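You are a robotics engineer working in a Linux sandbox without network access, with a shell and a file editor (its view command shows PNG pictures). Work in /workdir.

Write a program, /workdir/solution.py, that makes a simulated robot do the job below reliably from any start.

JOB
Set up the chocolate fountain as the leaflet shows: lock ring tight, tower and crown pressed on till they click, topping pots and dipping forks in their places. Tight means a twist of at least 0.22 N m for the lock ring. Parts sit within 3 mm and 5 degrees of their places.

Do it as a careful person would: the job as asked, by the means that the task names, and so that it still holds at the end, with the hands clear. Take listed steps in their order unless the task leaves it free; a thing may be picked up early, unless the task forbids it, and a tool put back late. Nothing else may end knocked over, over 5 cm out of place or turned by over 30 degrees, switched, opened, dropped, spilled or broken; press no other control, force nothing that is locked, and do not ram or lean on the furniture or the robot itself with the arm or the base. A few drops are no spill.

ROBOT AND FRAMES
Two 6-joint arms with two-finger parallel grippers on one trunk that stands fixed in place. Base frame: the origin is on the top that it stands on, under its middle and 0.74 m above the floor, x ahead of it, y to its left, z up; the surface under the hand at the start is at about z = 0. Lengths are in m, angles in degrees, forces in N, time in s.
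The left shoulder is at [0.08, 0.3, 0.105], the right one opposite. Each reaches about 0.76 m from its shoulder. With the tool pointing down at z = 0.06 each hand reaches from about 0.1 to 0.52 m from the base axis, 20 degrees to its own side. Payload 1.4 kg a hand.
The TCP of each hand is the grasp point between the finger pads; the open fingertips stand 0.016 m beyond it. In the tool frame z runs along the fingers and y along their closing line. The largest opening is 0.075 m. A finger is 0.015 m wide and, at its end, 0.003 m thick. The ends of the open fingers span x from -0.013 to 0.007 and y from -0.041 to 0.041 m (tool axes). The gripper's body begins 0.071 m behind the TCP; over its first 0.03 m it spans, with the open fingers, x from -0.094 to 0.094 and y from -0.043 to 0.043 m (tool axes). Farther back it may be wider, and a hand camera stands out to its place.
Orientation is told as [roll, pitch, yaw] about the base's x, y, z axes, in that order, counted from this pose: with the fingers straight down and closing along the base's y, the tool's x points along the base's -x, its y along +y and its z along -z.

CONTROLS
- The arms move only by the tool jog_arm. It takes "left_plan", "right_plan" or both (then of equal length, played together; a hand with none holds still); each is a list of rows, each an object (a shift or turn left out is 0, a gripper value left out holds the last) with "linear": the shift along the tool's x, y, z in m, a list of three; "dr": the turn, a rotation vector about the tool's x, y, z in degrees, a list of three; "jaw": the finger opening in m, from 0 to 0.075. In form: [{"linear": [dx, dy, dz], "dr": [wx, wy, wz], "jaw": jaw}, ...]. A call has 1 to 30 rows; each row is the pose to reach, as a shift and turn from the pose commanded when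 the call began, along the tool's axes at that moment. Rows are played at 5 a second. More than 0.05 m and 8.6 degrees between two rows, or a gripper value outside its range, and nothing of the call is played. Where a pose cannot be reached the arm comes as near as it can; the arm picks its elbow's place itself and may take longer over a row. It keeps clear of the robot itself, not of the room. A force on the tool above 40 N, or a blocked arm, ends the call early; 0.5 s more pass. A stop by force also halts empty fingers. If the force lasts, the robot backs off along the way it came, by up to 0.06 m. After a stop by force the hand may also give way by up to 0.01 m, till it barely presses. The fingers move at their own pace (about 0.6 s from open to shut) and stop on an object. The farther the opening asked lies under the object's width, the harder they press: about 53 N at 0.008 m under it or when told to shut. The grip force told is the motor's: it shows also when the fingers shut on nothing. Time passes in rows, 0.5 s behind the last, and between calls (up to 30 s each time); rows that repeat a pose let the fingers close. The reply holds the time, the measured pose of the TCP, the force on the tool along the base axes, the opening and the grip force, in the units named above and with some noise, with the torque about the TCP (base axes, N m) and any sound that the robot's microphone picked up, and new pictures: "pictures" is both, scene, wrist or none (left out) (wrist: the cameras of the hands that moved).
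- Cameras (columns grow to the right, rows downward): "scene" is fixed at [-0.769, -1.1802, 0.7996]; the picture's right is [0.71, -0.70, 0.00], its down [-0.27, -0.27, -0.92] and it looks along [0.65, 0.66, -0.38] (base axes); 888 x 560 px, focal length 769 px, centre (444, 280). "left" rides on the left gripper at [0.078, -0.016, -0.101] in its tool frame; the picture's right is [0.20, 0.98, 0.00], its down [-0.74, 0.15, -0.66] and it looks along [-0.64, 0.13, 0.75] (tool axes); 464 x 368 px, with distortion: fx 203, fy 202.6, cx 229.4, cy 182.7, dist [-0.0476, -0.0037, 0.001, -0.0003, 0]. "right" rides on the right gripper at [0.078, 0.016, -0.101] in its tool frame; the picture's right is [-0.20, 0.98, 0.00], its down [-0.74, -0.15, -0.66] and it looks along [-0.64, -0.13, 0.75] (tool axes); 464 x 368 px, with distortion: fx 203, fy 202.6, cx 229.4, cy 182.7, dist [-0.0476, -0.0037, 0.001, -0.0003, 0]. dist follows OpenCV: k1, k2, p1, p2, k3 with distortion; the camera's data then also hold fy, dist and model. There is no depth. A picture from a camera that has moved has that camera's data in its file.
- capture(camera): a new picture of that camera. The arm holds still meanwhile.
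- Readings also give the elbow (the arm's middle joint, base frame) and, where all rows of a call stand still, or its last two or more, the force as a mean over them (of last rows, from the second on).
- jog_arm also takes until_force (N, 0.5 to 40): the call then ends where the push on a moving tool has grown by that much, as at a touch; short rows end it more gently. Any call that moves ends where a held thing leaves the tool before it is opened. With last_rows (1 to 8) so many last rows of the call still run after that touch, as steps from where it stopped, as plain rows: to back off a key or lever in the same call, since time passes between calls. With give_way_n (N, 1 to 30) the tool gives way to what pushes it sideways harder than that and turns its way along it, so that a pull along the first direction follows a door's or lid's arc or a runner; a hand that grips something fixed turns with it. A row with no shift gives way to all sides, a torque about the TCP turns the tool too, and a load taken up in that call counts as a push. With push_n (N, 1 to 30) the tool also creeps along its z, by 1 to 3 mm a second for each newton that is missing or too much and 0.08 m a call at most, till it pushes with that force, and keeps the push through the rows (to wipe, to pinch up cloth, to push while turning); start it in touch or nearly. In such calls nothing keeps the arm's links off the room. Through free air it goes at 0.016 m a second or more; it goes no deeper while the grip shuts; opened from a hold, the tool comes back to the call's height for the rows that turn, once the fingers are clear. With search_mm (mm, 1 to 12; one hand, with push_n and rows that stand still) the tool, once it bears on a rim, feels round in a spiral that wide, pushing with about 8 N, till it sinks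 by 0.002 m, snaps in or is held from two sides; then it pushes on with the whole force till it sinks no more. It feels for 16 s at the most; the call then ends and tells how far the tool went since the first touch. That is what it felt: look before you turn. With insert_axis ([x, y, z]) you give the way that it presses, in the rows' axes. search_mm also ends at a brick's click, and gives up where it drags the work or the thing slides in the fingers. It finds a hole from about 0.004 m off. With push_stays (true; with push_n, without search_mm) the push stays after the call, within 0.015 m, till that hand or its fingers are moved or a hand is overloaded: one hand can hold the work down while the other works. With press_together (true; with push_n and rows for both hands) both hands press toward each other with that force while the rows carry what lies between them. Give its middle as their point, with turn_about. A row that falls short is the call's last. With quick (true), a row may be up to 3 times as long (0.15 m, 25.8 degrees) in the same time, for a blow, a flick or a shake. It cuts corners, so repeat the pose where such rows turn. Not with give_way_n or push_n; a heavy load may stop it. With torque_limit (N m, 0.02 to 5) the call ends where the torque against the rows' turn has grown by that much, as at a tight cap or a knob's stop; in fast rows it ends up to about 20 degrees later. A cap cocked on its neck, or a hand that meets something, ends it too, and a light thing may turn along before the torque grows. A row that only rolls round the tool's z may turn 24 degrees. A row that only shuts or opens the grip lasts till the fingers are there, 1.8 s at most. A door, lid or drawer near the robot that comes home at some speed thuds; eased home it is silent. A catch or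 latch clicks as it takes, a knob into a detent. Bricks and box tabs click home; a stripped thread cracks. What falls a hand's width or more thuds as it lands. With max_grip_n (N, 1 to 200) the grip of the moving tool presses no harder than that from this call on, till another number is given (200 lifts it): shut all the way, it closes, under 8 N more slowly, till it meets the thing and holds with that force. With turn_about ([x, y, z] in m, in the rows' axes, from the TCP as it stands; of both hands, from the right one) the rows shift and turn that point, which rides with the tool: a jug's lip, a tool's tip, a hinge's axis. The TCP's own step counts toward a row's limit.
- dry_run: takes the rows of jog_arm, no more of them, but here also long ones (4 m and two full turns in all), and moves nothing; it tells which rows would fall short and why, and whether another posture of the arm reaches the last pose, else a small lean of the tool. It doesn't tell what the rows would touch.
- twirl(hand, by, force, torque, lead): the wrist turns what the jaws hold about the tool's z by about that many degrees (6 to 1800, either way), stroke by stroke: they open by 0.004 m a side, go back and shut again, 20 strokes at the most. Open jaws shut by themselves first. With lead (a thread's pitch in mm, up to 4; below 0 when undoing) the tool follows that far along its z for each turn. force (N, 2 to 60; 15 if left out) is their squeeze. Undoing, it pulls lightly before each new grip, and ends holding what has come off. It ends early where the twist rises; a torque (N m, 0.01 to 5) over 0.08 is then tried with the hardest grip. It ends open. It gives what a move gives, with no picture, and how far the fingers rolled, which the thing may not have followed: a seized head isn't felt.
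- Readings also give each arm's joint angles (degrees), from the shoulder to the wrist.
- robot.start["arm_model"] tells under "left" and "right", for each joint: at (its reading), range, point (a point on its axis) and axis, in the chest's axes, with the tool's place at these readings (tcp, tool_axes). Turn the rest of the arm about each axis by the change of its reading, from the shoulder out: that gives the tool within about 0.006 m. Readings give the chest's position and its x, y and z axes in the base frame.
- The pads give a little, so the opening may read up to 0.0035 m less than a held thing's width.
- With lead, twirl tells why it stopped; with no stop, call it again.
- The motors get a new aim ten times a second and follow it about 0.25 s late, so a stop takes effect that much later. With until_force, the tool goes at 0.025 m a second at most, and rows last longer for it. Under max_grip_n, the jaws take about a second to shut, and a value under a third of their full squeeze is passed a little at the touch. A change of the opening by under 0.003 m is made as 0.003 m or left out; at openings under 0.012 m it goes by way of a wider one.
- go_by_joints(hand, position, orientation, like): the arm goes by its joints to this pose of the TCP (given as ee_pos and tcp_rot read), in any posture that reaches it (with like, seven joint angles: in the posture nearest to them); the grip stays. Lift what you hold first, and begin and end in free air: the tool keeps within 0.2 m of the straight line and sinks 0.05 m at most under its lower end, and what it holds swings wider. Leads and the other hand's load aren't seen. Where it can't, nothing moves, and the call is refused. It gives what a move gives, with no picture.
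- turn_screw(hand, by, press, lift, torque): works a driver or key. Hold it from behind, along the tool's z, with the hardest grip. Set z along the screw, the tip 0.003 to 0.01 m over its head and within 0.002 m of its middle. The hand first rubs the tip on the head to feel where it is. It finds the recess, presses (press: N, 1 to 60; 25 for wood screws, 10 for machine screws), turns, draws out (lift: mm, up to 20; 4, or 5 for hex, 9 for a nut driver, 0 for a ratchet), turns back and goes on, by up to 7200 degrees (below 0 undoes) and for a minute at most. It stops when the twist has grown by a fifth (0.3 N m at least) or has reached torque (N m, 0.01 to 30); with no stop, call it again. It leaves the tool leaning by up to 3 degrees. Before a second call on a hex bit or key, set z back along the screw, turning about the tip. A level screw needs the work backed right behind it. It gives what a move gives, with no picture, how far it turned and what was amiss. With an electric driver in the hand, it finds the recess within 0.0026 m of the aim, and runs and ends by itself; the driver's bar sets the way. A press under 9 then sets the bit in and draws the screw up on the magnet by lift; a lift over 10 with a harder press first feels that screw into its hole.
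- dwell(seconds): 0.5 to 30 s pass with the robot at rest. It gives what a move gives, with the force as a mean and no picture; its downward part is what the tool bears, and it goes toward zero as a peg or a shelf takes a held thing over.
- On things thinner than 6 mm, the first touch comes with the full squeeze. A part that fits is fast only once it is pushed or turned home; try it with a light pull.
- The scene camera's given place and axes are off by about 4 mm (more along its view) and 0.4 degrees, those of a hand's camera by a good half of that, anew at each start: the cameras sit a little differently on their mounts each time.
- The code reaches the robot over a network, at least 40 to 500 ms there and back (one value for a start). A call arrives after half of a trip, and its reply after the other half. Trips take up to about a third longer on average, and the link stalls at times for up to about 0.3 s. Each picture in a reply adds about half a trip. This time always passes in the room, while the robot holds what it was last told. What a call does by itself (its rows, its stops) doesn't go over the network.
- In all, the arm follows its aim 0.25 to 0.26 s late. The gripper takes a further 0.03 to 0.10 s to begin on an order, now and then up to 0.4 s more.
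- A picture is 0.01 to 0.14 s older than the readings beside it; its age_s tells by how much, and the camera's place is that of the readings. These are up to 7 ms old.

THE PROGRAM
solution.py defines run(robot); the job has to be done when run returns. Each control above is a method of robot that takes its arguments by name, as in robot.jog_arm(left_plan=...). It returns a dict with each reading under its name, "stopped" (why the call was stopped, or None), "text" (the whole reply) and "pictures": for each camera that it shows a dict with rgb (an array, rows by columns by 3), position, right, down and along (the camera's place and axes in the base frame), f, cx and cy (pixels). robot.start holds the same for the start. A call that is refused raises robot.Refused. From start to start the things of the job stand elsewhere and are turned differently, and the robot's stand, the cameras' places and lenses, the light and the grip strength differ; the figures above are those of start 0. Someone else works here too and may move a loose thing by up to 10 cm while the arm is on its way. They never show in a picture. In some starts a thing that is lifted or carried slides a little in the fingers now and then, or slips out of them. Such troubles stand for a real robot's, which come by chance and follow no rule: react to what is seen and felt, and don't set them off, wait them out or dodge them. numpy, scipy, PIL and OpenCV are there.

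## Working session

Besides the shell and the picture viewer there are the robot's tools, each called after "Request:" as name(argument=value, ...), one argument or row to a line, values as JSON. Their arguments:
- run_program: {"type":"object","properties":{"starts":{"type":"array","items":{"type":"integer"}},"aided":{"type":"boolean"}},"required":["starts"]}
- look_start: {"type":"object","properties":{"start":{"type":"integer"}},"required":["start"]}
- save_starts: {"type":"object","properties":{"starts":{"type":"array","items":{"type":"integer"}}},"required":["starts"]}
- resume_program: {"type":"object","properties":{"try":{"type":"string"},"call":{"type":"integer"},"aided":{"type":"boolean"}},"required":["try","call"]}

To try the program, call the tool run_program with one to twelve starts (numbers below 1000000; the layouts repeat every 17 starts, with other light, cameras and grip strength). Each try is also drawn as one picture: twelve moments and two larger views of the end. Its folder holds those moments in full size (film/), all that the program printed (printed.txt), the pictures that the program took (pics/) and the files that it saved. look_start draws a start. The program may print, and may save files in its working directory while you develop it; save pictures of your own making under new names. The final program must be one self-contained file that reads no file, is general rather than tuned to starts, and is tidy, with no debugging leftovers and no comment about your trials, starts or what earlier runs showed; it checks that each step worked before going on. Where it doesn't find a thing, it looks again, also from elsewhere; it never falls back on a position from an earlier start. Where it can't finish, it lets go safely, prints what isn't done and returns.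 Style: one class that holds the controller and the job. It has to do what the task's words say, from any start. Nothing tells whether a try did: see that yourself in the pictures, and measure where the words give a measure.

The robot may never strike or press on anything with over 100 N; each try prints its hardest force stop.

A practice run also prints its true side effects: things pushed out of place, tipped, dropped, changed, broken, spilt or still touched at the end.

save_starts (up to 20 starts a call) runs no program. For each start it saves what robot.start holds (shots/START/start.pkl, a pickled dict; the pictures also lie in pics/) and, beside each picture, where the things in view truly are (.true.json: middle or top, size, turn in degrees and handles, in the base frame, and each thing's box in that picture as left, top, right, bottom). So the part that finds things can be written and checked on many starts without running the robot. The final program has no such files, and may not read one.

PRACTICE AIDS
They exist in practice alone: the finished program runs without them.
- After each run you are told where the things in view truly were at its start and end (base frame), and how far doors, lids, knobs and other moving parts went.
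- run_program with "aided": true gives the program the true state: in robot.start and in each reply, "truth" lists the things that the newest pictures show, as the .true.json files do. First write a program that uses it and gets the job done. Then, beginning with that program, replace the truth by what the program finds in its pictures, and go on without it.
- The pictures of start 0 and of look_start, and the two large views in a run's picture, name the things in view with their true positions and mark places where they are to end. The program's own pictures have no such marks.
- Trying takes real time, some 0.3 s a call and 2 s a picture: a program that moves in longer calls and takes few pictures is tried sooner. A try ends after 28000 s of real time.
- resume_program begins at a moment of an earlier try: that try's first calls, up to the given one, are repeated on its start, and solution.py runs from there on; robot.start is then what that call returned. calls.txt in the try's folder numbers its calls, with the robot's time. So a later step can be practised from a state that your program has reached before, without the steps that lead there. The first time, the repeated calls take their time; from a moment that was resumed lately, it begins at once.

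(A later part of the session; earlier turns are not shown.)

```bash
cd /workdir; cat src/f_motion* src/h_plan*
```

```text
    # ---- Clearance and paths ----

    @staticmethod
    def finger_balls(gap):
        balls = []
        for z, back, thick in FINGER[:-1]:
            r = thick / 2
            balls += [(x, side * (gap / 2 + r), min(z, FINGER[0][0] - r), r) for side in (-1, 1)
                      for x in np.linspace(back + r, FINGER_EDGE - r, 3 + (z < -5) + 2 * (z < -40))]
        return np.array(balls)

    def hand_balls(self, hand, gap):
        """The hand as balls (x, y, z, radius) in the tool's frame; the camera's is the last."""
        lens = self.mount[hand] @ shift(0, 0, -14)
        body = [(x, y, -74, 13) for x in np.linspace(-82, -6, 5) for y in np.linspace(-32, 32, 4)]
        body += [(-84, 0, -96, 17)] + [(-44, 0, z, 31) for z in (-100, -125, -150, -175)]
        body += [(*p, 7) for p in np.linspace((-5, 0, -123), lens[:3, 3], 6)[:-1]] + [(*lens[:3, 3], 18)]
        return np.vstack([self.finger_balls(gap), body])

    @staticmethod
    def arm_balls(frames):
        """The upper arm, the forearm and the wrist's motors as centres and radii."""
        shoulder, elbow, wrist = (frame[..., None, :3, 3] for frame in frames[:3])
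        shares = np.linspace(0, 1, 7)[:, None]
        motor = carry(frames[3], np.array([(-42.0, 0, 0), (-65, 0, 0)]))
        centres = np.concatenate([shoulder + shares * (elbow - shoulder), elbow + shares * (wrist - elbow), motor], -2)
        return centres, np.r_[np.full(14, 42.0), 37, 37]

    def fixed_gap(self, points):
        """The distance from the leaflet behind the board, the cloths at its ends and the forks' holder."""
        x, y, z = np.moveaxis(points - self.board, -1, 0)
        leaflet = np.maximum((192 - x) * cos(30) + z * sin(30), np.maximum(abs(y) - 215, z - 270))
        right_cloth = np.maximum(np.maximum(y + 440, z - 120), x - 110)
        left_cloth = np.maximum(np.maximum(455 - y, z - 55), x - 120)
        holder = np.maximum(np.maximum(abs(x - 137) - 20, abs(y + 360) - 60), z - 38)
        peg = np.maximum(np.hypot(x - PEG[0], y - PEG[1]) - 3, z - 23)
        return np.min([leaflet, right_cloth, left_cloth, holder, peg], 0) - self.board_doubt

    def things_gap(self, points, names):
        flat = points.reshape(-1, 3)
        gaps = np.full(len(flat), float(FAR))
        for name in names:
            model, pose = self.model[name], self.pose(name)
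            near = np.flatnonzero(norm(flat - carry(pose, model.middle[None])) < model.extent + FAR)
            gaps[near] = np.minimum(gaps[near], self.gap(name, carry(inverse(pose), flat[near])))
        return gaps.reshape(points.shape[:-1])

    def sight(self, eyes, point, but):
        """How far the lines from these eyes to a point pass from all things but one."""
        rays = point + (eyes - point) * np.linspace(0.15, 0.9, 10)[:, None, None]
        return self.things_gap(rays, [name for name in self.anchor if name != but]).min(0)

    def clearance(self, hand, q, opening=None, load=None, beside=None):
        """The least free space round the arm at each row of joints, negative where they can't be had.

        `load` holds the points of a carried thing in the tool's frame. With the `opening` of
        a grip, the fingers' ends are meant to come close to things. The other arm is where
        it stands now, or at the joints `beside`.
        """
        frames = self.links(hand, q)
        balls = self.hand_balls(hand, opening or self.opening(hand))
        if load is not None:
            balls = np.vstack([np.c_[load, np.zeros(len(load))], balls])
        arm, arm_radii = self.arm_balls(frames)
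        centres = np.concatenate([arm[:, 7:], carry(frames[-1], balls[:, :3])], 1)
        radii = np.r_[arm_radii[7:], balls[:, 3]]
        other = OTHER[hand]
        names = [name for name in self.anchor if name != self.held(hand)]
        gaps = np.min([centres[..., 2] - (BOARD if opening else self.floor), self.fixed_gap(centres), self.things_gap(centres, names)], 0)
        gaps = gaps - radii
        if opening:
            tips, fingers = balls[:, 2] >= 0, balls[:, 2] > -62
            gaps[:, -len(balls):] = gaps[:, -len(balls):] * (1 + fingers + tips) + 12 * tips
        room = gaps.min(1)

        robot = to_segment(centres, *MAST) - 55
        for side in SIDE.values():
            robot = np.minimum(robot, to_segment(centres, (60, 300 * side, 0), (60, 300 * side, 100)) - 80)
        shoulder, along = arm[:, :1], arm[:, 6:7] - arm[:, :1]
        share = np.clip(((centres[:, 7:] - shoulder) * along).sum(-1) / UPPER_ARM ** 2, 0, 1)
        robot[:, 7:] = np.minimum(robot[:, 7:], norm(centres[:, 7:] - shoulder - share[..., None] * along) - 62)
        far = self.links(other, self.joints(other) if beside is None else beside)
        spine = [frame[:3, 3] for frame in far] + [carry(far[3], np.array([[-65.0, 0, 0]]))[0]]
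        spine += list(carry(far[4], np.array([(-44.0, 0, -65), self.mount[other][:3, 3]])))
        for a, b, width in ((0, 1, 70), (1, 2, 70), (2, 6, 65), (3, 5, 60), (6, 4, 80), (6, 7, 45)):
            robot = np.minimum(robot, to_segment(centres, spine[a], spine[b]) - width)
        return np.min([room, 4 * (robot - radii).min(1), 10 * (self.joint_room(hand, q) - 1)], 0)

    def load(self, hand):
        """Points all over the thing that a hand holds, in the tool's frame."""
        name = self.held(hand)
        if name is None:
            return None
        points = self.model[name].points
        return carry(inverse(self.pose(hand)) @ self.pose(name), points[::max(1, len(points) // 50)])

    def route(self, hand, goal, margin=14.0):
        """Joint waypoints to the goal through free air, keeping a carried thing about as upright as it is."""
        start, load, name = self.joints(hand), self.load(hand), self.held(hand)
        ends = np.array([start, goal])
        spare = np.minimum(self.clearance(hand, ends, load=load), margin) - 1.5
        in_hand = inverse(self.pose(hand)) @ self.pose(name) if name else np.eye(4)
        tipping = lean(self.links(hand, ends)[-1] @ in_hand).max() + 12 if name else 180

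        def passable(q):
            away = norm(q[:, None] - ends)
            need = np.minimum(spare + 0.5 * away, margin).min(1)
            return (self.clearance(hand, q, load=load) >= need) & (lean(self.links(hand, q)[-1] @ in_hand) <= tipping)

        def free(a, b):
            return passable(np.linspace(a, b, int(abs(b - a).max() / 1.5) + 2)).all()

        if free(start, goal):
            return [goal]
        for scatter in (1.0, 2.0, 3.0):
            shares = self.random.choice([0, 0, 1, 1, 0.25, 0.5, 0.75], size=(600, 1))
            noise = self.random.normal(size=(600, 6)) * self.random.uniform(0.1, scatter, (600, 1))
            nodes = start + shares * (goal - start) + noise * (15, 15, 15, 15, 15, 25)
            if tipping < 45:
                carried = self.links(hand, nodes)[-1] @ in_hand
                upright = shift(*carried[:, :3, 3].T) @ turn('z', atan(carried[:, 1, 0], carried[:, 0, 0]))
                nodes = self.solve(hand, upright @ inverse(in_hand))
            nodes = np.vstack([ends, nodes[passable(nodes)][:150]])
            cost = norm((nodes[:, None] - nodes) * (1, 1, 1, 0.6, 0.6, 0.4)) ** 1.2 + 10
            cost[0, 1] = cost[1, 0] = 0
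            checked = set()
            while len(checked) < 250:
                total, previous = dijkstra(cost, indices=1, return_predecessors=True)
                if np.isinf(total[0]):
                    break
                path = [0]
                while path[-1] != 1:
                    path.append(previous[path[-1]])
                for a, b in zip(path, path[1:]):
                    if (a, b) not in checked:
                        checked.add((a, b))
                        if not free(nodes[a], nodes[b]):
                            cost[a, b] = cost[b, a] = 0
                            break
                else:
                    return list(nodes[path[1:]])
        return None

    # ---- Moving ----

    def take_reply(self, reply):
        self.reading.update({key: value for key, value in reply.items() if key.startswith(tuple(SIDE))})
        self.sounds += str(reply.get('heard', ''))

    def play(self, hand, poses, jaw=None, **options):
        """Commands poses in the motors' terms; tells whether all of them were played."""
        if jaw is not None:
            self.jaw[hand] = float(np.clip(jaw, 0, OPEN))
        path = [self.aim[hand]]
        for pose in poses:
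            step = untwist(inverse(path[-1]) @ pose)
            count = 1 + int(max(norm(step[:3]) / 48, norm(step[3:]) / 8.3))
            path += list(path[-1] @ twist(np.linspace(0, step, count + 1)[1:]))
        for first in range(1, len(path), 30):
            part = np.array(path[first:first + 30])
            rows = [{'linear': (step[:3] / 1000).tolist(), 'dr': step[3:].tolist(), 'jaw': self.jaw[hand] / 1000}
                    for step in untwist(inverse(self.aim[hand]) @ part)]
            reply = self.robot.jog_arm(**{hand + '_plan': rows}, **options)
            self.take_reply(reply)
            self.aim[hand] = part[-1]
            if reply['stopped'] or any('out of reach' in key for key in reply):
                self.aim[hand] = self.read_pose(hand)
                self.lag[hand], self.give[hand] = np.zeros((2, 6))
                return False
        return True

    def follow(self, hand, waypoints, pace=40.0, **options):
        """Plays a path of joint waypoints, easing in and out."""
        corners = [self.told_joints(hand, self.aim[hand]), *waypoints]
        poses = self.chain(hand, np.vstack([np.linspace(a, b, 150) for a, b in zip(corners, corners[1:])]))[-1]
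        steps = untwist(inverse(poses[:-1]) @ poses[1:])
        rows = np.r_[0, np.cumsum(np.maximum(norm(steps[:, :3]) / pace, norm(steps[:, 3:]) / 7))]
        strides = np.arange(int(rows[-1]) + 3)
        strides = np.cumsum(np.minimum(np.minimum(strides, strides[::-1]) + 1, 3) / 3)
        chosen = np.minimum(np.searchsorted(rows, strides / strides[-1] * rows[-1]), len(poses) - 1)
        return self.play(hand, [*poses[chosen], poses[-1]], **options)

    def travel(self, hand, goal):
        """Goes to these joints through free air; tells whether it got there."""
        waypoints = self.route(hand, goal)
        self.lag[hand], self.give[hand] = np.zeros((2, 6))
        return waypoints is not None and self.follow(hand, waypoints, 30.0 if self.held(hand) else 40.0)

    def aimed(self, hand):
        """The true pose that the tool is being drawn to."""
        return self.links(hand, self.told_joints(hand, nudge(self.aim[hand], -self.lag[hand])) - self.give[hand])[-1]

    def trace(self, hand, tools, push=0.0, **options):
        """Takes the tool through true poses, one a row, while it bears straight down with `push` newtons."""
        q = self.solve(hand, np.array(tools))
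        heights = self.chain(hand, q[:, None] + np.vstack([np.zeros(6), 0.01 * np.eye(6)]))[-1][..., 2, 3]
        levers = np.degrees(heights[:, 1:] - heights[:, :1]) / 10
        give = -GIVE * levers * np.reshape(push, (-1, 1))
        self.give[hand] = give[-1]
        return self.play(hand, nudge(self.chain(hand, q + give)[-1], self.lag[hand]), **options)

    def glide(self, hand, tool, pace=12.0, **options):
        """Takes the tool straight to a true pose."""
        start = self.aimed(hand)
        step = untwist(inverse(start) @ tool)
        shares = np.linspace(0, 1, 2 + int(max(norm(step[:3]) / pace, norm(step[3:]) / 4)))[1:, None]
        return self.trace(hand, start @ twist(shares * step), **options)

    def settle(self, hand, tool, within=0.8):
        """Glides in free air and makes up for the joints' lag; tells whether the tool got near."""
        for _ in range(3):
            if not self.glide(hand, tool):
                return False
            miss = norm(self.pose(hand)[:3, 3] - tool[:3, 3])
            aim, read = self.aim[hand], self.read_pose(hand)
            lag = np.r_[aim[:3, 3] - read[:3, 3], untwist(aim @ inverse(read))[3:]]
            self.lag[hand] += 0.8 * (lag - self.lag[hand])
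            if miss < within:
                break
        return miss < within + 3

    def grip(self, hand, opening, **options):
        """Moves the fingers alone."""
        self.play(hand, [self.aim[hand]] * 3, opening, **options)

    def viewpoints(self, hand, target, distances, slants=(0, 55), count=3000):
        """Joint rows from which the camera has the target in the clear part of its picture."""
        uniform = lambda low, high: self.random.uniform(low, high, count)
        cameras = (shift(*target) @ turn('z', uniform(0, 360)) @ turn('y', 180 + uniform(*slants))
                   @ shift(0, 0, -uniform(*distances)) @ turn('z', uniform(0, 360))
                   @ turn('y', uniform(-15, 15)) @ turn('x', uniform(-26, -16)))
        q = self.solve(hand, cameras @ inverse(self.mount[hand]))
        q = q[self.joint_room(hand, q) > 4]
        return q[self.clearance(hand, q, load=self.load(hand)) > 22] if len(q) else q


    # ---- Choosing grips ----

    def place(self, name):
        """The pose that a thing has when it's mounted."""
        return self.pose('base') @ shift(*PLACES[name].at)

    def rate(self, hand, tools, opening, heights):
        """How comfortably the hand moves between two heights over each of these tool poses."""
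        q = self.solve(hand, up(np.linspace(*heights, 4)[:, None], tools))
        room = self.joint_room(hand, q).min(0)
        rating = np.minimum(3 * (room - 3), 20)
        able = rating > 0
        if able.any():
            free = self.clearance(hand, q[:, able].reshape(-1, 6), opening, beside=PARKED).reshape(4, -1).min(0)
            rating[able] = np.minimum(rating[able], free)
        return np.where(rating > 3, rating - abs(q[0, :, 4] - 90) / 25 - abs(q[0, :, 5]) / 50, -np.inf)

    def best_spin(self, hand, name, pose, grip, heights=(0, LIFT)):
        """The best way round to hold a thing that is at this pose: its rating and the thing's pose."""
        kept = self.state.copy(), self.spread.copy(), dict(self.anchor), dict(self.bearer)
        self.suppose(name, pose, np.zeros(6))
        poses = pose @ turn('z', np.arange(0, 360, 5.0))
        rating = self.rate(hand, poses @ grip.pose, grip.opening, heights)
        if pose[2, 3] < 40 and norm(pose[:3, 3] - self.place(name)[:3, 3]) > 20:
            eyes = up(20, poses @ grip.pose @ self.mount[hand])[:, :3, 3]
            rating -= np.clip(12 - self.sight(eyes, self.middle(name), name), 0, 12)
        if lean(pose) > 45:
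            rating[abs((poses @ grip.pose)[:, 2, 1]) > 0.3] = -np.inf
            rating -= 15 * abs((poses @ grip.pose)[:, 2, 1])
        self.state, self.spread, self.anchor, self.bearer = kept
        return rating.max(), poses[rating.argmax()]

    def sift(self, name, pose, choices, heights=(0, LIFT)):
        """Those choices of a hand and a grip that also do for a thing at this pose, the best first."""
        kept = []
        for choice in choices:
            rating, spun = self.best_spin(choice.hand, name, pose, choice.grip, heights)
            ratings = choice.ratings + [rating]
            if rating > -np.inf:
                kept.append(SimpleNamespace(hand=choice.hand, grip=choice.grip, ratings=ratings,
                                            spun=choice.spun if choice.ratings else spun,
                                            merit=min(ratings) + sum(ratings) / 10 - choice.grip.cost))
        return sorted(kept, key=lambda choice: -choice.merit)

    def choices(self, name, pose, ways=None, heights=(0, LIFT)):
        """The hands and grips that can hold a thing at this pose, the best first."""
        return self.sift(name, pose, [SimpleNamespace(hand=hand, grip=grip, ratings=[])
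                                      for hand in SIDE for grip in ways or GRIPS[name]], heights)

    def stopovers(self, name):
        """Free poses on the board from which one grip takes a thing to its place with ease."""
        way, model = PLACES[name], self.model[name]
        final = self.choices(name, self.place(name), heights=(way.end, way.clear))
        lying = name in HOLES or (name in LYING and lean(self.pose(name)) > 45)
        attitudes = [pose for pose, _ in self.attitudes(name, True)[::4]] if lying else [shift(0, 0, BOARD)]
        spots = self.board + np.mgrid[-130:131:20, -360:361:20, 0:1].reshape(3, -1).T
        poses = shift(*spots.T)[:, None] @ np.array(attitudes)
        points = carry(poses, model.points[::len(model.points) // 24])
        others = [other for other in self.anchor if other != name]
        room = np.minimum(self.things_gap(points, others), self.fixed_gap(points)).min((1, 2))
        room[(abs(points - self.board)[..., :2] > BOARD_HALF).any((1, 2, 3))] = 0
        merit = np.minimum(room, 45) - norm(spots - (350, 0, 0)) / 15
        for _ in range(3 if lying else 12):
            best = np.argmax(np.where(room > 5, merit, -np.inf))
            room[norm(spots - spots[best]) < 45] = 0
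            onward = [(choice.merit, index) for index, pose in enumerate(poses[best])
                      for choice in self.sift(name, pose, final)[:1]]
            yield from (poses[best, index] for ease, index in sorted(onward, reverse=True) if ease > EASY)

    def plan(self, name):
        """The hand and grip that take a thing to its place, or to a stopover if that is awkward; or None."""
        way = PLACES[name]
        first = self.choices(name, self.pose(name))
        best = self.sift(name, self.place(name), first, (way.end, way.clear))[:1]
        self.detour = False
        if first and not (best and best[0].merit > EASY - 4):
            for spot in self.stopovers(name):
                for choice in self.sift(name, spot, first)[:1]:
                    if not best or choice.merit > best[0].merit + 4:
                        self.detour = True
                        return choice
        return best[0] if best else None
```

```bash
cd /workdir; cat src/i_handle* src/j_job* src/z_run*
```

```text
    # ---- Taking and placing ----

    def miss(self, name, goal):
        """How far a thing is beside and above a goal, and how much it leans."""
        between = inverse(goal) @ self.pose(name)
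        return norm(between[:2, 3]), between[2, 3], lean(between)

    def grasps(self, hand):
        """Whether the fingers stand as far apart as their grip should have them."""
        return abs(self.opening(hand) + 1 - self.hold[hand].width) < min(0.6 * self.hold[hand].width, 6)

    def survey_fountain(self, view, but):
        for name in list(self.anchor):
            if name != but and 'base' in (name, self.bearer[name]):
                self.observe(view, name)

    def measure(self, view, name):
        """Like observe, but allows for a thing that has shifted or slid in the fingers."""
        held = self.bearer[name] in SIDE
        there = self.observe(view, name, 0.38 if held else 0.45)
        if there is False:
            spread = self.spread.copy()
            self.unsettle(name, (4, 1, 4, 3, 10, 3) if held else (6, 6, 1, 1, 1, 4))
            there = self.observe(view, name, 0.52)
            if not there:
                self.spread = spread
        return there

    def watch(self, hand, name):
        """Measures one thing and the fountain, from the side too if there's a witness; tells as observe does."""
        if self.bearer[name] in SIDE:
            self.unsettle(name, (0.3, 0.1, 0.3, 0.3, 1, 0.3))
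        view, sideways = self.look(hand), False
        if self.witness:
            side = self.look(self.witness)
            self.survey_fountain(side, name)
            sideways = self.measure(side, name)
        there = self.measure(view, name)
        self.survey_fountain(view, name)
        return sideways or there

    def post(self, name, goal):
        """Sends the idle hand to be a witness, from the side, of how the held thing comes to its goal."""
        hand = self.bearer[name]
        idle, point = OTHER[hand], up(PLACES[name].gates[-1] + 15, goal)[:3, 3]
        options = self.viewpoints(idle, point, (150, 330), (45, 85), 12000)
        options = options[self.clearance(idle, options, beside=self.solve(hand, self.bring(name, goal))) > 22]
        eyes = (self.links(idle, options)[-1] @ self.mount[idle])[:, :3, 3]
        rays = (eyes - point) / norm(eyes - point)[:, None]
        cost = norm(eyes - point) / 150 - 2 * abs(rays @ self.pose(hand)[:3, 1])
        if name not in STACKED:
            cost += np.clip(15 - self.sight(eyes, point, name), 0, 15) / 3
        if any(self.travel(idle, q) for q in options[np.argsort(cost)[:4]]):
            self.witness = idle
            self.unsettle(name, (1, 0.2, 1, 0.5, 5, 0.5))
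        self.say('post', self.witness, len(options), np.sort(cost)[:1])

    def reach(self, name, choice, lift=LIFT):
        """Brings the open fingers down round a thing by sight; tells whether they got there."""
        hand, grip = choice.hand, choice.grip
        tool = lambda: respin(self.pose(name), choice.spun) @ grip.pose
        self.jaw[hand], self.hold[hand] = grip.opening, grip
        if not (self.make_way(hand) and self.travel(hand, self.solve(hand, up(lift, tool())))):
            return False
        if not self.bearer[name]:
            self.unsettle(name, (3, 3, 0.5, 0.5, 0.5, 0.5))
        for height in (26, 4):
            gone = self.watch(hand, name) is False
            if gone or not (self.joint_room(hand, self.solve(hand, tool())) > 2
                            and self.settle(hand, up(height, tool()), 1.5)):
                self.glide(hand, up(lift - height, self.pose(hand)))
                if gone:
                    self.forget(name)
                return False
        return self.glide(hand, tool())

    def grasp(self, name, choice):
        """Grips a thing; tells whether it's between the fingers."""
        hand = choice.hand
        if not self.reach(name, choice):
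            return False
        self.grip(hand, 0)
        self.say('gap', self.opening(hand), choice.grip.width, untwist(inverse(respin(self.pose(name), choice.spun) @ choice.grip.pose) @ self.pose(hand)))
        if self.grasps(hand):
            return True
        self.grip(hand, choice.grip.opening)
        self.glide(hand, up(LIFT, self.pose(hand)))
        self.forget(name)
        return False

    def take(self, name, choice):
        """Picks a thing up, clear of the fountain if it was on it."""
        hand, self.sounds = choice.hand, ''
        if self.grasp(name, choice):
            beside, above, _ = self.miss(name, self.place(name))
            self.suppose(name, self.pose(name), (1.5, 1.5, 1.5, 2, 4, 2), hand)
            self.glide(hand, up(PLACES[name].clear - above if beside < 20 else LIFT, self.aimed(hand)), 8)
            if self.grasps(hand):
                self.watch(hand, name)

    def bring(self, name, goal):
        """The tool's pose that has the held thing at a goal, spun as it is now."""
        now = self.pose(name)
        return respin(goal, now) @ inverse(now) @ self.pose(self.bearer[name])

    def hover(self, name, goal, way):
        """Carries the held thing to above a goal; tells whether it got there."""
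        hand = self.bearer[name]
        grip = SimpleNamespace(pose=inverse(self.pose(name)) @ self.pose(hand), opening=self.hold[hand].opening)
        rating, spun = self.best_spin(hand, name, goal, grip, (way.end, way.clear))
        return rating > -np.inf and self.travel(hand, self.solve(hand, up(way.clear + 3, spun @ grip.pose)))

    def align(self, name, goal):
        """Brings the held thing to where goal() says, by sight; tells whether it got there."""
        hand = self.bearer[name]
        for _ in range(3):
            self.settle(hand, self.bring(name, goal()))
            if not (self.grasps(hand) and self.watch(hand, name)):
                return False
            beside, above, tilt = self.miss(name, goal())
            self.say('align', beside, above, tilt, self.rel(name))
            if beside < 1.1 and abs(above) < 1.8 and tilt < 1.5:
                break
        return beside < 2.5 and abs(above) < 3

    def sink(self, name, goal, high, low):
        """Lowers the held thing from one height over a goal toward another; tells the height it came to."""
        hand = self.bearer[name]
        heights = np.r_[high, high, np.arange(high, low, -3.0), low, low]
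        self.trace(hand, up(heights, self.bring(name, goal)), 1.5 * (heights == low))
        self.watch(hand, name)
        self.say('sink', low, self.miss(name, goal), self.reading[hand + '_force'], self.rel(name))
        return self.miss(name, goal)[1]

    def pass_gate(self, name, goal, gate, end):
        """Tries a narrow part with light touches round the goal; tells how far aside it went in, or None."""
        hand = self.bearer[name]
        x, y, _ = self.middle(name) - (self.pose(hand) @ self.mount[hand])[:3, 3]
        for size, angle in TRIALS:
            aside = shift(size * cos(atan(y, x) + angle), size * sin(atan(y, x) + angle), 0)
            if self.sink(name, aside @ goal(), gate, max(gate - 11, end)) < gate - 7:
                return aside
            if not self.grasps(hand):
                break
        return None

    def lower(self, name, goal, way):
        """Takes the held thing down through the gates of its berth; tells whether it came home."""
        aside = np.eye(4)
        if not self.watch(self.bearer[name], name):
            return False
        for gate in way.gates:
            if not self.align(name, lambda: aside @ up(gate, goal())):
                return False
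            if gate == way.end:
                return True
            aside = self.pass_gate(name, goal, gate, way.end)
            if aside is None:
                return False
        return gate - 13 < way.end or self.sink(name, aside @ goal(), gate - 11, way.end) < way.end + 5

    def release(self, hand, name, goal, bearer):
        """Lets go, draws the hand back and looks whether the thing is at the goal or where it was let go."""
        guesses = [respin(goal, self.pose(name)), self.pose(name)]
        self.glide(hand, self.pose(hand))
        self.grip(hand, self.hold[hand].opening)
        self.suppose(name, guesses[0], np.zeros(6), bearer)
        self.glide(hand, up(LIFT - 15, self.pose(hand)))
        view, shares = self.look(hand), []
        self.survey_fountain(view, name)
        for guess in guesses:
            self.suppose(name, guess, (2, 2, 3, 3, 3, 2), bearer)
            fit = self.locate(view, name)
            shares.append(fit.share if fit else 0)
        self.suppose(name, guesses[np.argmax(shares)], (2, 2, 3, 3, 3, 2), bearer)
        self.say('released', np.round(shares, 2).tolist())
        if not self.observe(view, name):
            self.forget(name)

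    def put(self, name, aside):
        """Puts the held thing in its place, aiming `aside` of it, or else on a free spot of the board."""
        hand, way = self.bearer[name], PLACES[name]
        goal = lambda: shift(*aside, 0) @ self.place(name)
        if self.detour or not self.hover(name, goal(), way):
            self.detour = False
            self.set_aside(name, self.stopovers(name))
        elif self.lower(name, goal, way):
            if any(grip is self.hold[hand] for grip in PRESSING.get(name, ())):
                self.push_home(hand)
            self.release(hand, name, self.place(name), 'base')
        else:
            self.glide(hand, up(way.clear + 3 - self.miss(name, goal())[1], self.pose(hand)), 6)

    def set_aside(self, name, spots):
        """Puts the held thing down on the first of these spots that it can reach."""
        hand, way = self.bearer[name], berth(None, 25, (10,))
        for spot in spots:
            if not self.grasps(hand):
                return
            if self.hover(name, spot, way):
                self.watch(hand, name)
                self.align(name, lambda: up(10, spot))
                self.sink(name, spot, 10, -2)
                self.release(hand, name, spot, None)
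                return

    def fetch(self, name):
        choice = self.plan(name)
        self.say('fetch', name, self.detour, choice and repr((choice.hand, round(choice.merit), round(atan(choice.grip.pose[0, 2], -choice.grip.pose[2, 2])), choice.grip.width)))
        if choice:
            self.take(name, choice)
        else:
            self.forget(name)

    # ---- Fastening ----

    def twist_ring(self, hand, angle, **options):
        """Turns the gripped lock ring along its thread, clockwise for a positive angle."""
        axis, angles = self.pose('lock ring'), np.linspace(0, angle, 2 + int(angle / 7.6))[1:]
        turned = axis @ up(-PITCH * angles / 360, turn('z', -angles)) @ inverse(axis)
        return self.trace(hand, turned @ self.aimed(hand), **options)

    def swing(self, hand):
        """The tool's poses in the longest clockwise stroke that a hand can give the lock ring."""
        grip = GRIPS['lock ring'][0]
        tools = self.pose('lock ring') @ turn('z', -np.arange(0, 720, 7.5)) @ grip.pose
        q = self.solve(hand, tools)
        unable = (self.joint_room(hand, q) < 4) | (self.clearance(hand, q, grip.opening, beside=PARKED) < 0)
        return max(np.split(tools, np.flatnonzero(unable)), key=len)[1:30]

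    def stroke(self, hand):
        """Takes the lock ring afresh and turns it as far as the wrist goes; tells whether it came tight."""
        tools = self.swing(hand)
        now = np.argmin(norm(untwist(inverse(self.pose(hand)) @ tools)[:, 3:]))
        self.trace(hand, tools[now::-1])
        self.settle(hand, tools[0], 1.5)
        self.grip(hand, 0)
        tight = False
        if self.grasps(hand) and not self.twist_ring(hand, 7.5 * (len(tools) - 1), push=2, torque_limit=0.25):
            for _ in range(8):
                self.twist_ring(hand, 3)
                tight = self.reading[hand + '_moment'][2] > TIGHT
                self.say('creep', repr(self.reading[hand + '_moment'][2]))
                if tight:
                    break
        self.say('stroke', len(tools), self.reading[hand + '_moment'], self.joints(hand), self.rel('lock ring'))
        self.glide(hand, self.pose(hand))
        self.grip(hand, self.hold[hand].opening)
        return tight

    def tighten(self, name):
        """Screws the lock ring down; tells whether it's tight on the basin."""
        choices = self.choices(name, self.pose(name), GRIPS[name][:1], (0, 30))
        choice = max(choices, key=lambda choice: len(self.swing(choice.hand)) + choice.merit / 4, default=None)
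        if not (choice and self.reach(name, choice, 30)):
            return False
        hand, tight = choice.hand, False
        for _ in range(14):
            tight = self.stroke(hand)
            self.unsettle(name, (0.2, 0.2, 1, 0.2, 0.2, 0))
            self.unsettle('base', (0.5, 0.5, 0, 0, 0, 0.5))
            if not self.watch(hand, name) or tight:
                break
        self.glide(hand, up(30, self.pose(hand)))
        return tight and self.miss(name, self.place(name))[1] < 3

    def clicked(self):
        return self.sounds.rfind('snap') > self.sounds.rfind('pop')

    def push_home(self, hand):
        """Pushes what the fingers hold straight down, harder and harder, till it clicks."""
        tool, push = self.pose(hand), 0
        while push < 32 and not self.clicked():
            if not self.trace(hand, [tool] * 5, push + np.array([2, 4, 6, 8, 8])):
                break
            push += 8
        self.say('pressed', push, self.sounds, self.reading[hand + '_force'], untwist(inverse(tool) @ self.pose(hand)))
        if push:
            self.trace(hand, [tool] * 4, np.linspace(push, 0, 5)[1:])

    def press(self, name):
        """Grips the tower or the crown from above and pushes it home; tells whether it has clicked."""
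        if not self.clicked():
            choices = self.choices(name, self.pose(name), PRESSING[name])
            if choices and self.grasp(name, choices[0]):
                self.push_home(choices[0].hand)
                self.release(choices[0].hand, name, self.place(name), 'base')
        return self.clicked() and name in self.anchor

    # ---- The job ----

    def prepare(self):
        """Finds the base, learns the arms' errors on it and seeks the parts; tells whether all were found."""
        if not any(self.make_way(hand) and self.find_base(hand) for hand in SIDE):
            return False
        self.find_board([view for hand in SIDE if self.make_way(hand) for view in self.calibrate(hand)])
        self.board_doubt = 6.0
        views = self.sweep(self.cells(30))
        for name in SOUGHT:
            if not (self.search(name, views, self.cells(50 if name in SEATS else 10)) or self.find(name)):
                return False
        self.floor = 48.0
        return True

    def seated(self, name):
        """Whether a thing is seen in its place, though perhaps not yet fast."""
        beside, above, tilt = self.miss(name, self.place(name))
        return beside < 5 and above < (10 if name == 'lock ring' else 6 if name in PRESSING else 3.5) and tilt < 6

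    def install(self, name):
        """Does whatever a thing needs next till it's in its place and fast; tells whether it is."""
        fasten = {'lock ring': self.tighten, 'tower': self.press, 'crown': self.press}.get(name)
        tries = 0
        for _ in range(16):
            hand = self.bearer.get(name)
            if name not in self.anchor:
                if not self.find(name):
                    break
            elif hand in SIDE and not self.grasps(hand):
                self.forget(name)
            elif hand in SIDE:
                self.put(name, 1.8 * min(tries, 1) * np.array([cos(137 * tries), sin(137 * tries)]))
                tries += 1
            elif not self.seated(name):
                self.fetch(name)
            elif not fasten or fasten(name):
                self.suppose(name, respin(self.place(name), self.pose(name)), (0.5, 0.5, 1, 0.5, 0.5, 5), 'base')
                return True
        return False

    def retire(self):
        """Puts down what a hand still holds and takes both hands clear."""
        for hand in SIDE:
            name = self.held(hand)
            if name:
                self.set_aside(name, self.stopovers(name))
            self.park(hand)

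    def work(self):
        undone = list(PLACES)
        try:
            if self.prepare():
                while undone and self.install(undone[0]):
                    undone.pop(0)
        except self.robot.Refused as refusal:
            print('A call was refused:', refusal)
        self.retire()
        print('Not done: ' + ', '.join(undone) if undone else 'The fountain is set up.')


def run(robot):
    Fountain(robot).work()
```

```bash
cd /workdir; cat src/g_find*; cat dev/devkit.py; cat dev/x7.py; cat dev/log
```

```text
    # ---- Finding things ----

    def visit(self, hand, options, cost):
        """Goes to the cheapest reachable row of joints and takes a picture there."""
        for q in options[np.argsort(cost)[:4]]:
            if self.travel(hand, q):
                return self.look(hand)
        return None

    def spot_base(self, view):
        """Seeks the base at each large pink patch of a picture, at any heading."""
        count, _, boxes, middles = cv2.connectedComponentsWithStats(np.uint8(self.colour_map(view, 'pink') > 0.5))
        camera, lens, best = self.camera(view), view.lens, None
        for patch in 1 + np.argsort(-boxes[1:, cv2.CC_STAT_AREA])[:3]:
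            ray = camera[:3, :3] @ [*((middles[patch] - (lens['cx'], lens['cy'])) / lens['f']), 1]
            x, y, _ = camera[:3, 3] + ray * (60 - camera[2, 3]) / min(ray[2], -0.1)
            if boxes[patch, cv2.CC_STAT_AREA] < 600 or abs(y) > 330:
                continue
            steps = np.mgrid[-28:29:4, -28:29:4].reshape(2, -1)
            poses = shift(x + steps[0], y + steps[1], BOARD) @ turn('z', np.arange(0, 360, 4.0))[:, None]
            seen = inverse(camera) @ poses
            merit = np.array([self.score(view, 'base', row[len(row) // 2], row, 3) for row in seen])
            for heading in np.argsort(-merit.max(1))[:5]:
                pose = poses[heading, merit[heading].argmax()]
                self.suppose('base', pose, (30, 30, 0.05, 0.02, 0.02, 5))
                fit = self.locate(view, 'base')
                if fit and (best is None or fit.share > best[0].share):
                    best = fit, pose
        self.anchor.pop('base', None)
        if best is None or best[0].share < 0.45:
            return False
        self.suppose('base', best[1], (30, 30, 0.05, 0.02, 0.02, 5))
        self.absorb(view, 'base', best[0])
        return True

    def find_base(self, hand):
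        for target in ((240, 10, 50), (240, 100, 50), (240, -80, 50), (330, 10, 50)):
            options = self.viewpoints(hand, target, (300, 380), (0, 35))
            view = self.visit(hand, options, norm(options - self.joints(hand)))
            if view and self.spot_base(view):
                return True
        return False

    def calibrate(self, hand, count=8):
        """Learns an arm's errors from pictures of the base in widely differing postures; gives these pictures."""
        options = self.viewpoints(hand, self.pose('base')[:3, 3] + (0, 0, 40), (210, 330), (0, 60), 12000)
        chosen, views = [np.argmin(norm(options - self.joints(hand)))], []
        while len(chosen) < count:
            chosen.append(np.argmax(norm((options[:, None] - options[chosen]) * (1, 1, 1, 1, 1, 0.5)).min(1)))
        while chosen:
            index = min(chosen, key=lambda i: norm(options[i] - self.joints(hand)))
            chosen.remove(index)
            view = self.visit(hand, options[[index]], [0])
            if view and self.observe(view, 'base'):
                views.append(view)
        return views

    def sample(self, view, image, points):
        """An image's values where these points of the room are seen, and how much each counts."""
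        local = carry(inverse(self.camera(view)), points)
        pixels = self.project(view, local)
        return self.pick_pixels(image, pixels), self.pick_pixels(view.free, pixels) * (300 / norm(local)) ** 4

    def find_board(self, views):
        """Takes the wood's colour from behind the base, and lays the board where the pictures show most of it."""
        behind = self.pose('base')[:3, 3] + np.mgrid[90:200:10, -200:201:10, 0:1].reshape(3, -1).T
        for hand in SIDE:
            samples = [self.sample(view, view.image, behind) for view in views if view.hand == hand]
            self.wood[hand] = np.median(self.hues(np.vstack([rgb[weight > 0] for rgb, weight in samples])), 0)
        grid = np.moveaxis(np.mgrid[0:800:4, -720:720:4, BOARD:BOARD + 1][..., 0], 0, -1)
        wood, total = 0, 0.05
        for view in views:
            view.maps.clear()
            fits, weight = self.sample(view, self.colour_map(view, 'wood'), grid)
            wood, total = wood + (fits - 0.45) * weight, total + weight
        merit = cv2.blur(wood / total, (BOARD_HALF[1] // 2, BOARD_HALF[0] // 2), borderType=cv2.BORDER_CONSTANT)
        self.board = grid[np.unravel_index(merit.argmax(), merit.shape)] * (1, 1, 0)

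    def park(self, hand):
        return norm(self.joints(hand) - PARKED) < 5 or self.travel(hand, PARKED)

    def make_way(self, hand):
        """Parks the other arm."""
        self.witness = None
        return self.park(OTHER[hand])

    def quality(self, view, cameras, points):
        """How poorly each camera pose shows each point, in mm of an upright view's distance."""
        around = np.array([(0, 0, 0), (18, 0, 0), (-18, 0, 0), (0, 18, 0), (0, -18, 0)])
        local = carry(inverse(cameras), (points + around[:, None]).reshape(-1, 3))
        local = local.reshape(local.shape[:-2] + (5, -1, 3))
        shows = self.pick_pixels(view.free, self.project(view, local)).all(-2)
        above = np.maximum(cameras[..., 2, 3, None] - points[:, 2], 1)
        return np.where(shows, norm(local[..., 0, :, :]) ** 2 / above, np.inf)

    def survey(self, hand, points, most=11):
        """Takes pictures from above till each point shows well in several of them."""
        last = self.look(hand)
        targets = points[self.random.choice(len(points), 30)]
        options = np.vstack([self.viewpoints(hand, target, (170, 300), (0, 45), 500) for target in targets])[:900]
        worth = lambda view, cameras: np.clip((600 - self.quality(view, cameras, points)) / 300, 0, 1)
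        shown = np.array([worth(last, camera) for camera in self.links(hand, options)[-1] @ self.mount[hand]])
        wanted, views = np.ones(len(points)), []
        while len(views) < most and len(options) and (shown @ wanted).max() > 0.012 * len(points):
            gain = shown @ wanted
            view = self.visit(hand, options, norm(options - self.joints(hand)) / 1500 - gain / gain.max())
            if view is None:
                break
            self.observe(view, 'base')
            views.append(view)
            wanted *= 1 - 0.8 * worth(view, self.camera(view))
            fresh = norm(options - view.q) > 15
            options, shown = options[fresh], shown[fresh]
        return views

    def sweep(self, cells):
        """Surveys these cells of the table, low and high, each with the hand on its side."""
        across = cells[:, 1] if len(cells) > 60 else np.full(len(cells), cells[:, 1].mean())
        views = []
        for hand, side in reversed(SIDE.items()):
            own = cells[side * across > 0]
            if len(own) and self.make_way(hand):
                views += self.survey(hand, np.vstack([np.c_[own, np.full(len(own), z)] for z in (20.0, 95.0)]))
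        return views

    def cells(self, beyond):
        """The middles of 40 mm cells that cover the board and so much round it."""
        x, y = np.add(BOARD_HALF, beyond)
        return self.board[:2] + np.mgrid[20 - x:x:40, 20 - y:y:40].reshape(2, -1).T

    def best_views(self, views, points, count):
        """For each point, the pictures that show it best: near, steep and clear of the hand."""
        costs = np.array([self.quality(view, camera, points) for view, camera in views]).T
        return [[views[i] for i in np.argsort(row)[:count] if row[i] < 900] for row in costs]

    def attitudes(self, name, fallen):
        """The ways a thing may rest with its middle over the origin, each with its spread."""
        middle = self.model[name].middle
        if fallen:
            tip, height = LYING[name]
            return [(shift(0, 0, BOARD + height) @ turn('z', heading) @ turn('y', tip) @ shift(*-middle),
                     (4, 4, 1.5, 2, 2, 5)) for heading in range(0, 360, 8)]
        if name == 'auger':
            return [(shift(0, 0, BOARD) @ turn('z', spin), (3, 3, 0.7, 1, 1, 25)) for spin in range(0, 360, 60)]
        if name in SEATS:
            return [(shift(0, 0, BOARD - 1), (6, 6, 3, 8, 8, 0.1))]
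        if name in HOLES:
            return [(shift(0, 0, BOARD + 5), (3, 3, 0.7, 2, 2, 0.1))]
        return [(shift(0, 0, BOARD), (3, 3, 0.7, 0.5, 0.5, 0.1))]

    def candidates(self, name, views, attitudes, cells):
        """The likeliest distinct poses of a thing in these cells."""
        model, found = self.model[name], []
        others = [other for other in self.anchor if self.bearer[other] not in SIDE]
        taken = [(self.middle(other), self.model[other].radius) for other in others]
        steps = np.mgrid[-18:20:4, -18:20:4, 0:1].reshape(3, -1).T
        centres = np.c_[cells, np.full(len(cells), carry(attitudes[0][0], model.spots)[:, 2].mean())]
        for centre, chosen in zip(centres, self.best_views(views, centres, 4)):
            middles = centre + steps
            room = np.min([self.things_gap(middles, others), self.fixed_gap(middles) + 2 * self.board_doubt,
                           *(norm(middles - at) - 0.7 * radius for at, radius in taken)], 0)
            middles = middles[room > 0.7 * model.radius]
            if not (len(middles) and chosen):
                continue
            core = np.mean([self.sample(view, self.colour_map(view, model.colour), middles)[0] for view, _ in chosen], 0)
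            for attitude, spread in attitudes if core.max() > 0.2 else ():
                poses = shift(middles[:, 0], middles[:, 1], 0) @ attitude
                seen = [inverse(camera) @ poses for _, camera in chosen]
                tint = np.mean([self.tint(view, name, row) for (view, _), row in zip(chosen, seen)], 0)
                if tint.max() > 0.3:
                    best = tint > 0.7 * tint.max()
                    merit = np.mean([self.score(view, name, row[tint.argmax()], row[best], 2)
                                     for (view, _), row in zip(chosen, seen)], 0)
                    found.append((merit.max(), poses[best][merit.argmax()], spread))
        distinct = []
        for _, pose, spread in sorted(found, key=lambda entry: -entry[0])[:200]:
            if all(norm(pose[:3, 3] - other[:3, 3]) > 12 for other, _ in distinct):
                distinct.append((pose, spread))
        return distinct[:4 + len(attitudes) // 8]

    def try_pose(self, name, views, pose, spread):
        """How well the pictures bear out a thing near this pose, and the pose that fits best."""
        kept = self.state.copy(), self.spread.copy(), dict(self.anchor)
        self.suppose(name, pose, spread)
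        merits = []
        for view, camera in self.best_views(views, carry(pose, self.model[name].spots).mean(0)[None], 4)[0]:
            self.loosen(view.hand, 0)
            fit = self.locate(view, name)
            if fit:
                if not merits:
                    self.unsettle(name, (15, 15, 0, 0, 0, 0))
                merits.append(fit.share * min(1, 0.3 + self.tint(view, name, fit.seen)) - 0.004 * fit.surprise)
                self.absorb(view, name, fit)
        pose = self.pose(name)
        self.state, self.spread, self.anchor = kept
        return sum(merits) / (len(merits) + 0.3), pose

    def search(self, name, views, cells):
        """Seeks a thing in these pictures, and keeps it if it's there."""
        self.anchor.pop(name, None)
        views = [(view, self.camera(view)) for view in views]
        for fallen in (False, True)[:1 + (name in LYING)]:
            tries = [(*self.try_pose(name, views, pose, spread), spread)
                     for pose, spread in self.candidates(name, views, self.attitudes(name, fallen), cells)]
            merit, pose, spread = max(tries, key=lambda entry: entry[0], default=(0, None, None))
            if merit > 0.33:
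                self.suppose(name, pose, spread)
                return True
        return False

    def forget(self, name):
        """Gives up the estimate of a thing that isn't where it should be."""
        self.last_seen[name] = self.middle(name)
        del self.anchor[name]
        self.bearer[name] = None

    def find(self, name):
        """Looks anew for a thing: round the place where it was, then all over the board and round it."""
        wide = self.cells(110)
        areas = [wide[norm(wide - self.last_seen[name][:2]) < 140]] if name in self.last_seen else []
        return any(self.search(name, self.sweep(cells), cells) for cells in areas + [self.cells(30), wide])


import pickle, time, resource, traceback
cv2.setNumThreads(1)
np.set_printoptions(precision=1, suppress=True, linewidth=200, legacy='1.25')
TRUE = {'base': 'fountain base', 'basin': 'fountain basin', 'tower': 'fountain tower', 'crown': 'fountain crown', 'white pot': 'white topping pot', 'pink pot': 'pink topping pot',
        'red fork': 'red dipping fork', 'teal fork': 'teal dipping fork', 'yellow fork': 'yellow dipping fork'}
class Enough(Exception): pass
class Spy:
    def __init__(s, robot, dev): s.r, s.dev, s.start, s.Refused = robot, dev, robot.start, getattr(robot, 'Refused', Enough)
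    def __getattr__(s, k):
        def call(**a):
            d = s.dev
            if d.calls >= d.limit: raise Enough()
            r = getattr(s.r, k)(**a); d.calls += 1; d.note_truth(r); d.last = r
            if k == 'capture': d.now = {t['name']: t for t in r.get('truth') or []}
            odd = {x: r[x] for x in r if not x.startswith(('left_', 'right_', 'chest')) and 'joints allow' not in x and x not in ('taken', 'stops so far', 'stopped', 'text', 'time_s', 'pictures', 'truth')}
            if odd or r.get('stopped'): d.say('!!', k, r.get('stopped'), odd)
            return r
        return call
class Dev(Fountain):
    witness = None; quiet = False; limit = 900; helped = True; clock = 0; phase = ''; merits = (); until = None
    def __init__(s, robot):
        s.log = open('dev.txt', 'w'); s.truth = {}; s.t0 = time.time(); s.calls = 0; s.now = {}; s.first = dict(robot.start)
        s.store = open('views.pkl', 'wb'); pickle.dump(s.first, s.store)
        super().__init__(Spy(robot, s)); s.note_truth(robot.start)
    def say(s, *a): print(f'[{s.calls}]', *[round(float(x), 1) if isinstance(x, (float, np.floating)) else np.array(x) if isinstance(x, tuple) else x for x in a], file=s.log, flush=True)
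    def note_truth(s, r):
        for t in r.get('truth') or []: s.truth[t['name']] = t
    def true(s, name): return s.truth.get(TRUE.get(name, name))
    def look(s, hand):
        v = super().look(hand); v.n = s.calls; v.truth = s.now; v.phase = s.phase
        v.gap = s.opening(hand); pickle.dump(dict(vars(v), maps={}, image=None, free=np.packbits(v.free), before=s.memory()), s.store); s.store.flush(); return v
    def memory(s): return dict(state=s.state.copy(), spread=np.float32(s.spread), anchor=dict(s.anchor), bearer=dict(s.bearer), board=s.board, board_doubt=s.board_doubt, floor=s.floor, reading={k: x for k, x in s.reading.items() if k.startswith(('left', 'right'))})
    def observe(s, view, name, *a, **k):
        s.fit = None; ok = super().observe(view, name, *a, **k); f = s.fit
        if not s.quiet and name == getattr(s, 'focus', None) and not ok: s.say(f"  {view.hand[0]} {name}: NO", f"{f.share:.2f} n{f.count} s{f.surprise:.0f}" if f else 'unseen', s.rel(name))
        return ok
    def watch(s, hand, name):
        s.focus = name; ok = super().watch(hand, name); s.focus = None; return ok
    def locate(s, view, name): s.fit = super().locate(view, name); return s.fit
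    def rel(s, name):
        """estimate and truth, both relative to the base"""
        t, b = s.true(name), s.true('base'); e = s.middle(name) - s.pose('base')[:3, 3] * [1, 1, 0]
        if not (t and b): return f'{e} lean {lean(s.pose(name)):.1f}'
        tr = 1000 * (np.array(t['centre']) - np.array(b['centre']) * [1, 1, 0])
        return f"{e} lean {lean(s.pose(name)):.1f} true {tr.round().astype(int)} {t['tilt']}" + ('' if TRUE.get(name, name) in s.now else ' (old)')
    def fat(s, v):
        v = SimpleNamespace(**v); v.image = cv2.GaussianBlur(v.lens['rgb'].astype(np.float32), (0, 0), 0.7); v.free = s.uncovered(v, inverse(v.mount), v.gap) if v.free is None else np.unpackbits(v.free).reshape(368, 464) > 0; return v
    def check(s, tag):
        D = {k: x for k, x in vars(s).items() if k not in ('log', 'robot', 'model', 'store', 'last', 'first')}
        pickle.dump(D, open(f'ck_{s.calls}.pkl', 'wb'))
    @classmethod
    def resume(cls, robot, run, call):
        import glob
        folder = glob.glob(f'/workdir/runs/{run}*')[0]
        s = cls.__new__(cls); vars(s).update(pickle.load(open(f'{folder}/ck_{call}.pkl', 'rb'))); s.log = open('dev.txt', 'w'); s.robot = Spy(robot, s); s.t0 = time.time()
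        s.first = pickle.load(open(f'{folder}/views.pkl', 'rb')); s.store = open('views.pkl', 'wb'); pickle.dump(s.first, s.store)
        s.lag = {h: np.zeros(6) for h in SIDE}; s.model = {name: s.build(**shape) for name, shape in SHAPES.items()}; s.prepare = lambda: True
        return s
    def true_middle(s, n):
        return 1000 * np.array(s.true(n)['centre']) + (s.pose('base')[:3, 3] - 1000 * np.array(s.true('base')['centre'])) * [1, 1, 0]
    def try_pose(s, name, *a):
        r = super().try_pose(name, *a); s.merits += ((r[0], carry(r[1], s.model[name].middle[None])[0]),); return r
    def survey(s, *a, **k):
        s.phase = 'survey'; r = super().survey(*a, **k); s.phase = ''; return r
    def search(s, n, views, cells):
        s.merits = (); t0 = time.process_time(); ok = super().search(n, views, cells); t = s.true(n)
        if not (t and s.true('base')):
            s.say('SEARCH', n, ok, [round(100 * m) for m in sorted([m for m, _ in s.merits])[::-1][:3]], s.rel(n) if ok else ''); return ok
        c = s.true_middle(n); good = max([m for m, p in s.merits if norm(p - c) < 9], default=0); bad = max([m for m, p in s.merits if norm(p - c) >= 9], default=0)
        right = ok and norm(s.middle(n) - c) < 12
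        s.say('SEARCH', n, f'{100 * good:.0f}/{100 * bad:.0f} {time.process_time() - t0:.0f}s', '' if right else f'WRONG {s.rel(n) if ok else t["centre"]}')
        if not right and s.helped and t['tilt'] < 45:
            s.suppose(n, shift(*(c - s.model[n].middle)), s.attitudes(n, False)[0][1]); return True
        return ok
    def forget(s, n): s.say('FORGET', n); super().forget(n)
    def route(s, *a, **k):
        r = super().route(*a, **k)
        if r is None: s.say('NO ROUTE', a[0], s.joints(a[0]), a[1], s.clearance(a[0], np.array([s.joints(a[0]), a[1]]), load=s.load(a[0])))
        return r
    def prepare(s):
        ok = super().prepare(); s.done = []; s.check(f'prepare {ok}'); return ok and s.until != 'prepare'
    def install(s, n):
        if n in s.done: return True
        if s.until in s.done: raise Enough()
        ok = super().install(n); s.say('INSTALL', n, ok, s.rel(n) if n in s.anchor else '')
        if ok: s.done.append(n)
        s.check(n); return ok
    def take_reply(s, r): s.clock = r.get('time_s'); super().take_reply(r)
    def go(s, **k):
        vars(s).update(k)
        try: s.work(); s.check('end')
        except Enough: s.say('ENOUGH')
        except Exception: s.say('CRASH', traceback.format_exc())
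def run(robot):
    Dev(robot).go(limit=800)
#!/bin/bash
# log [run]: the newest (or given) run's dev log
r=$(ls -d /workdir/runs/${1:-}* | tail -1); echo $r; sed 's/  */ /g; s/\[ /[/g' $r/dev.txt | cut -c1-${W:-260}
```

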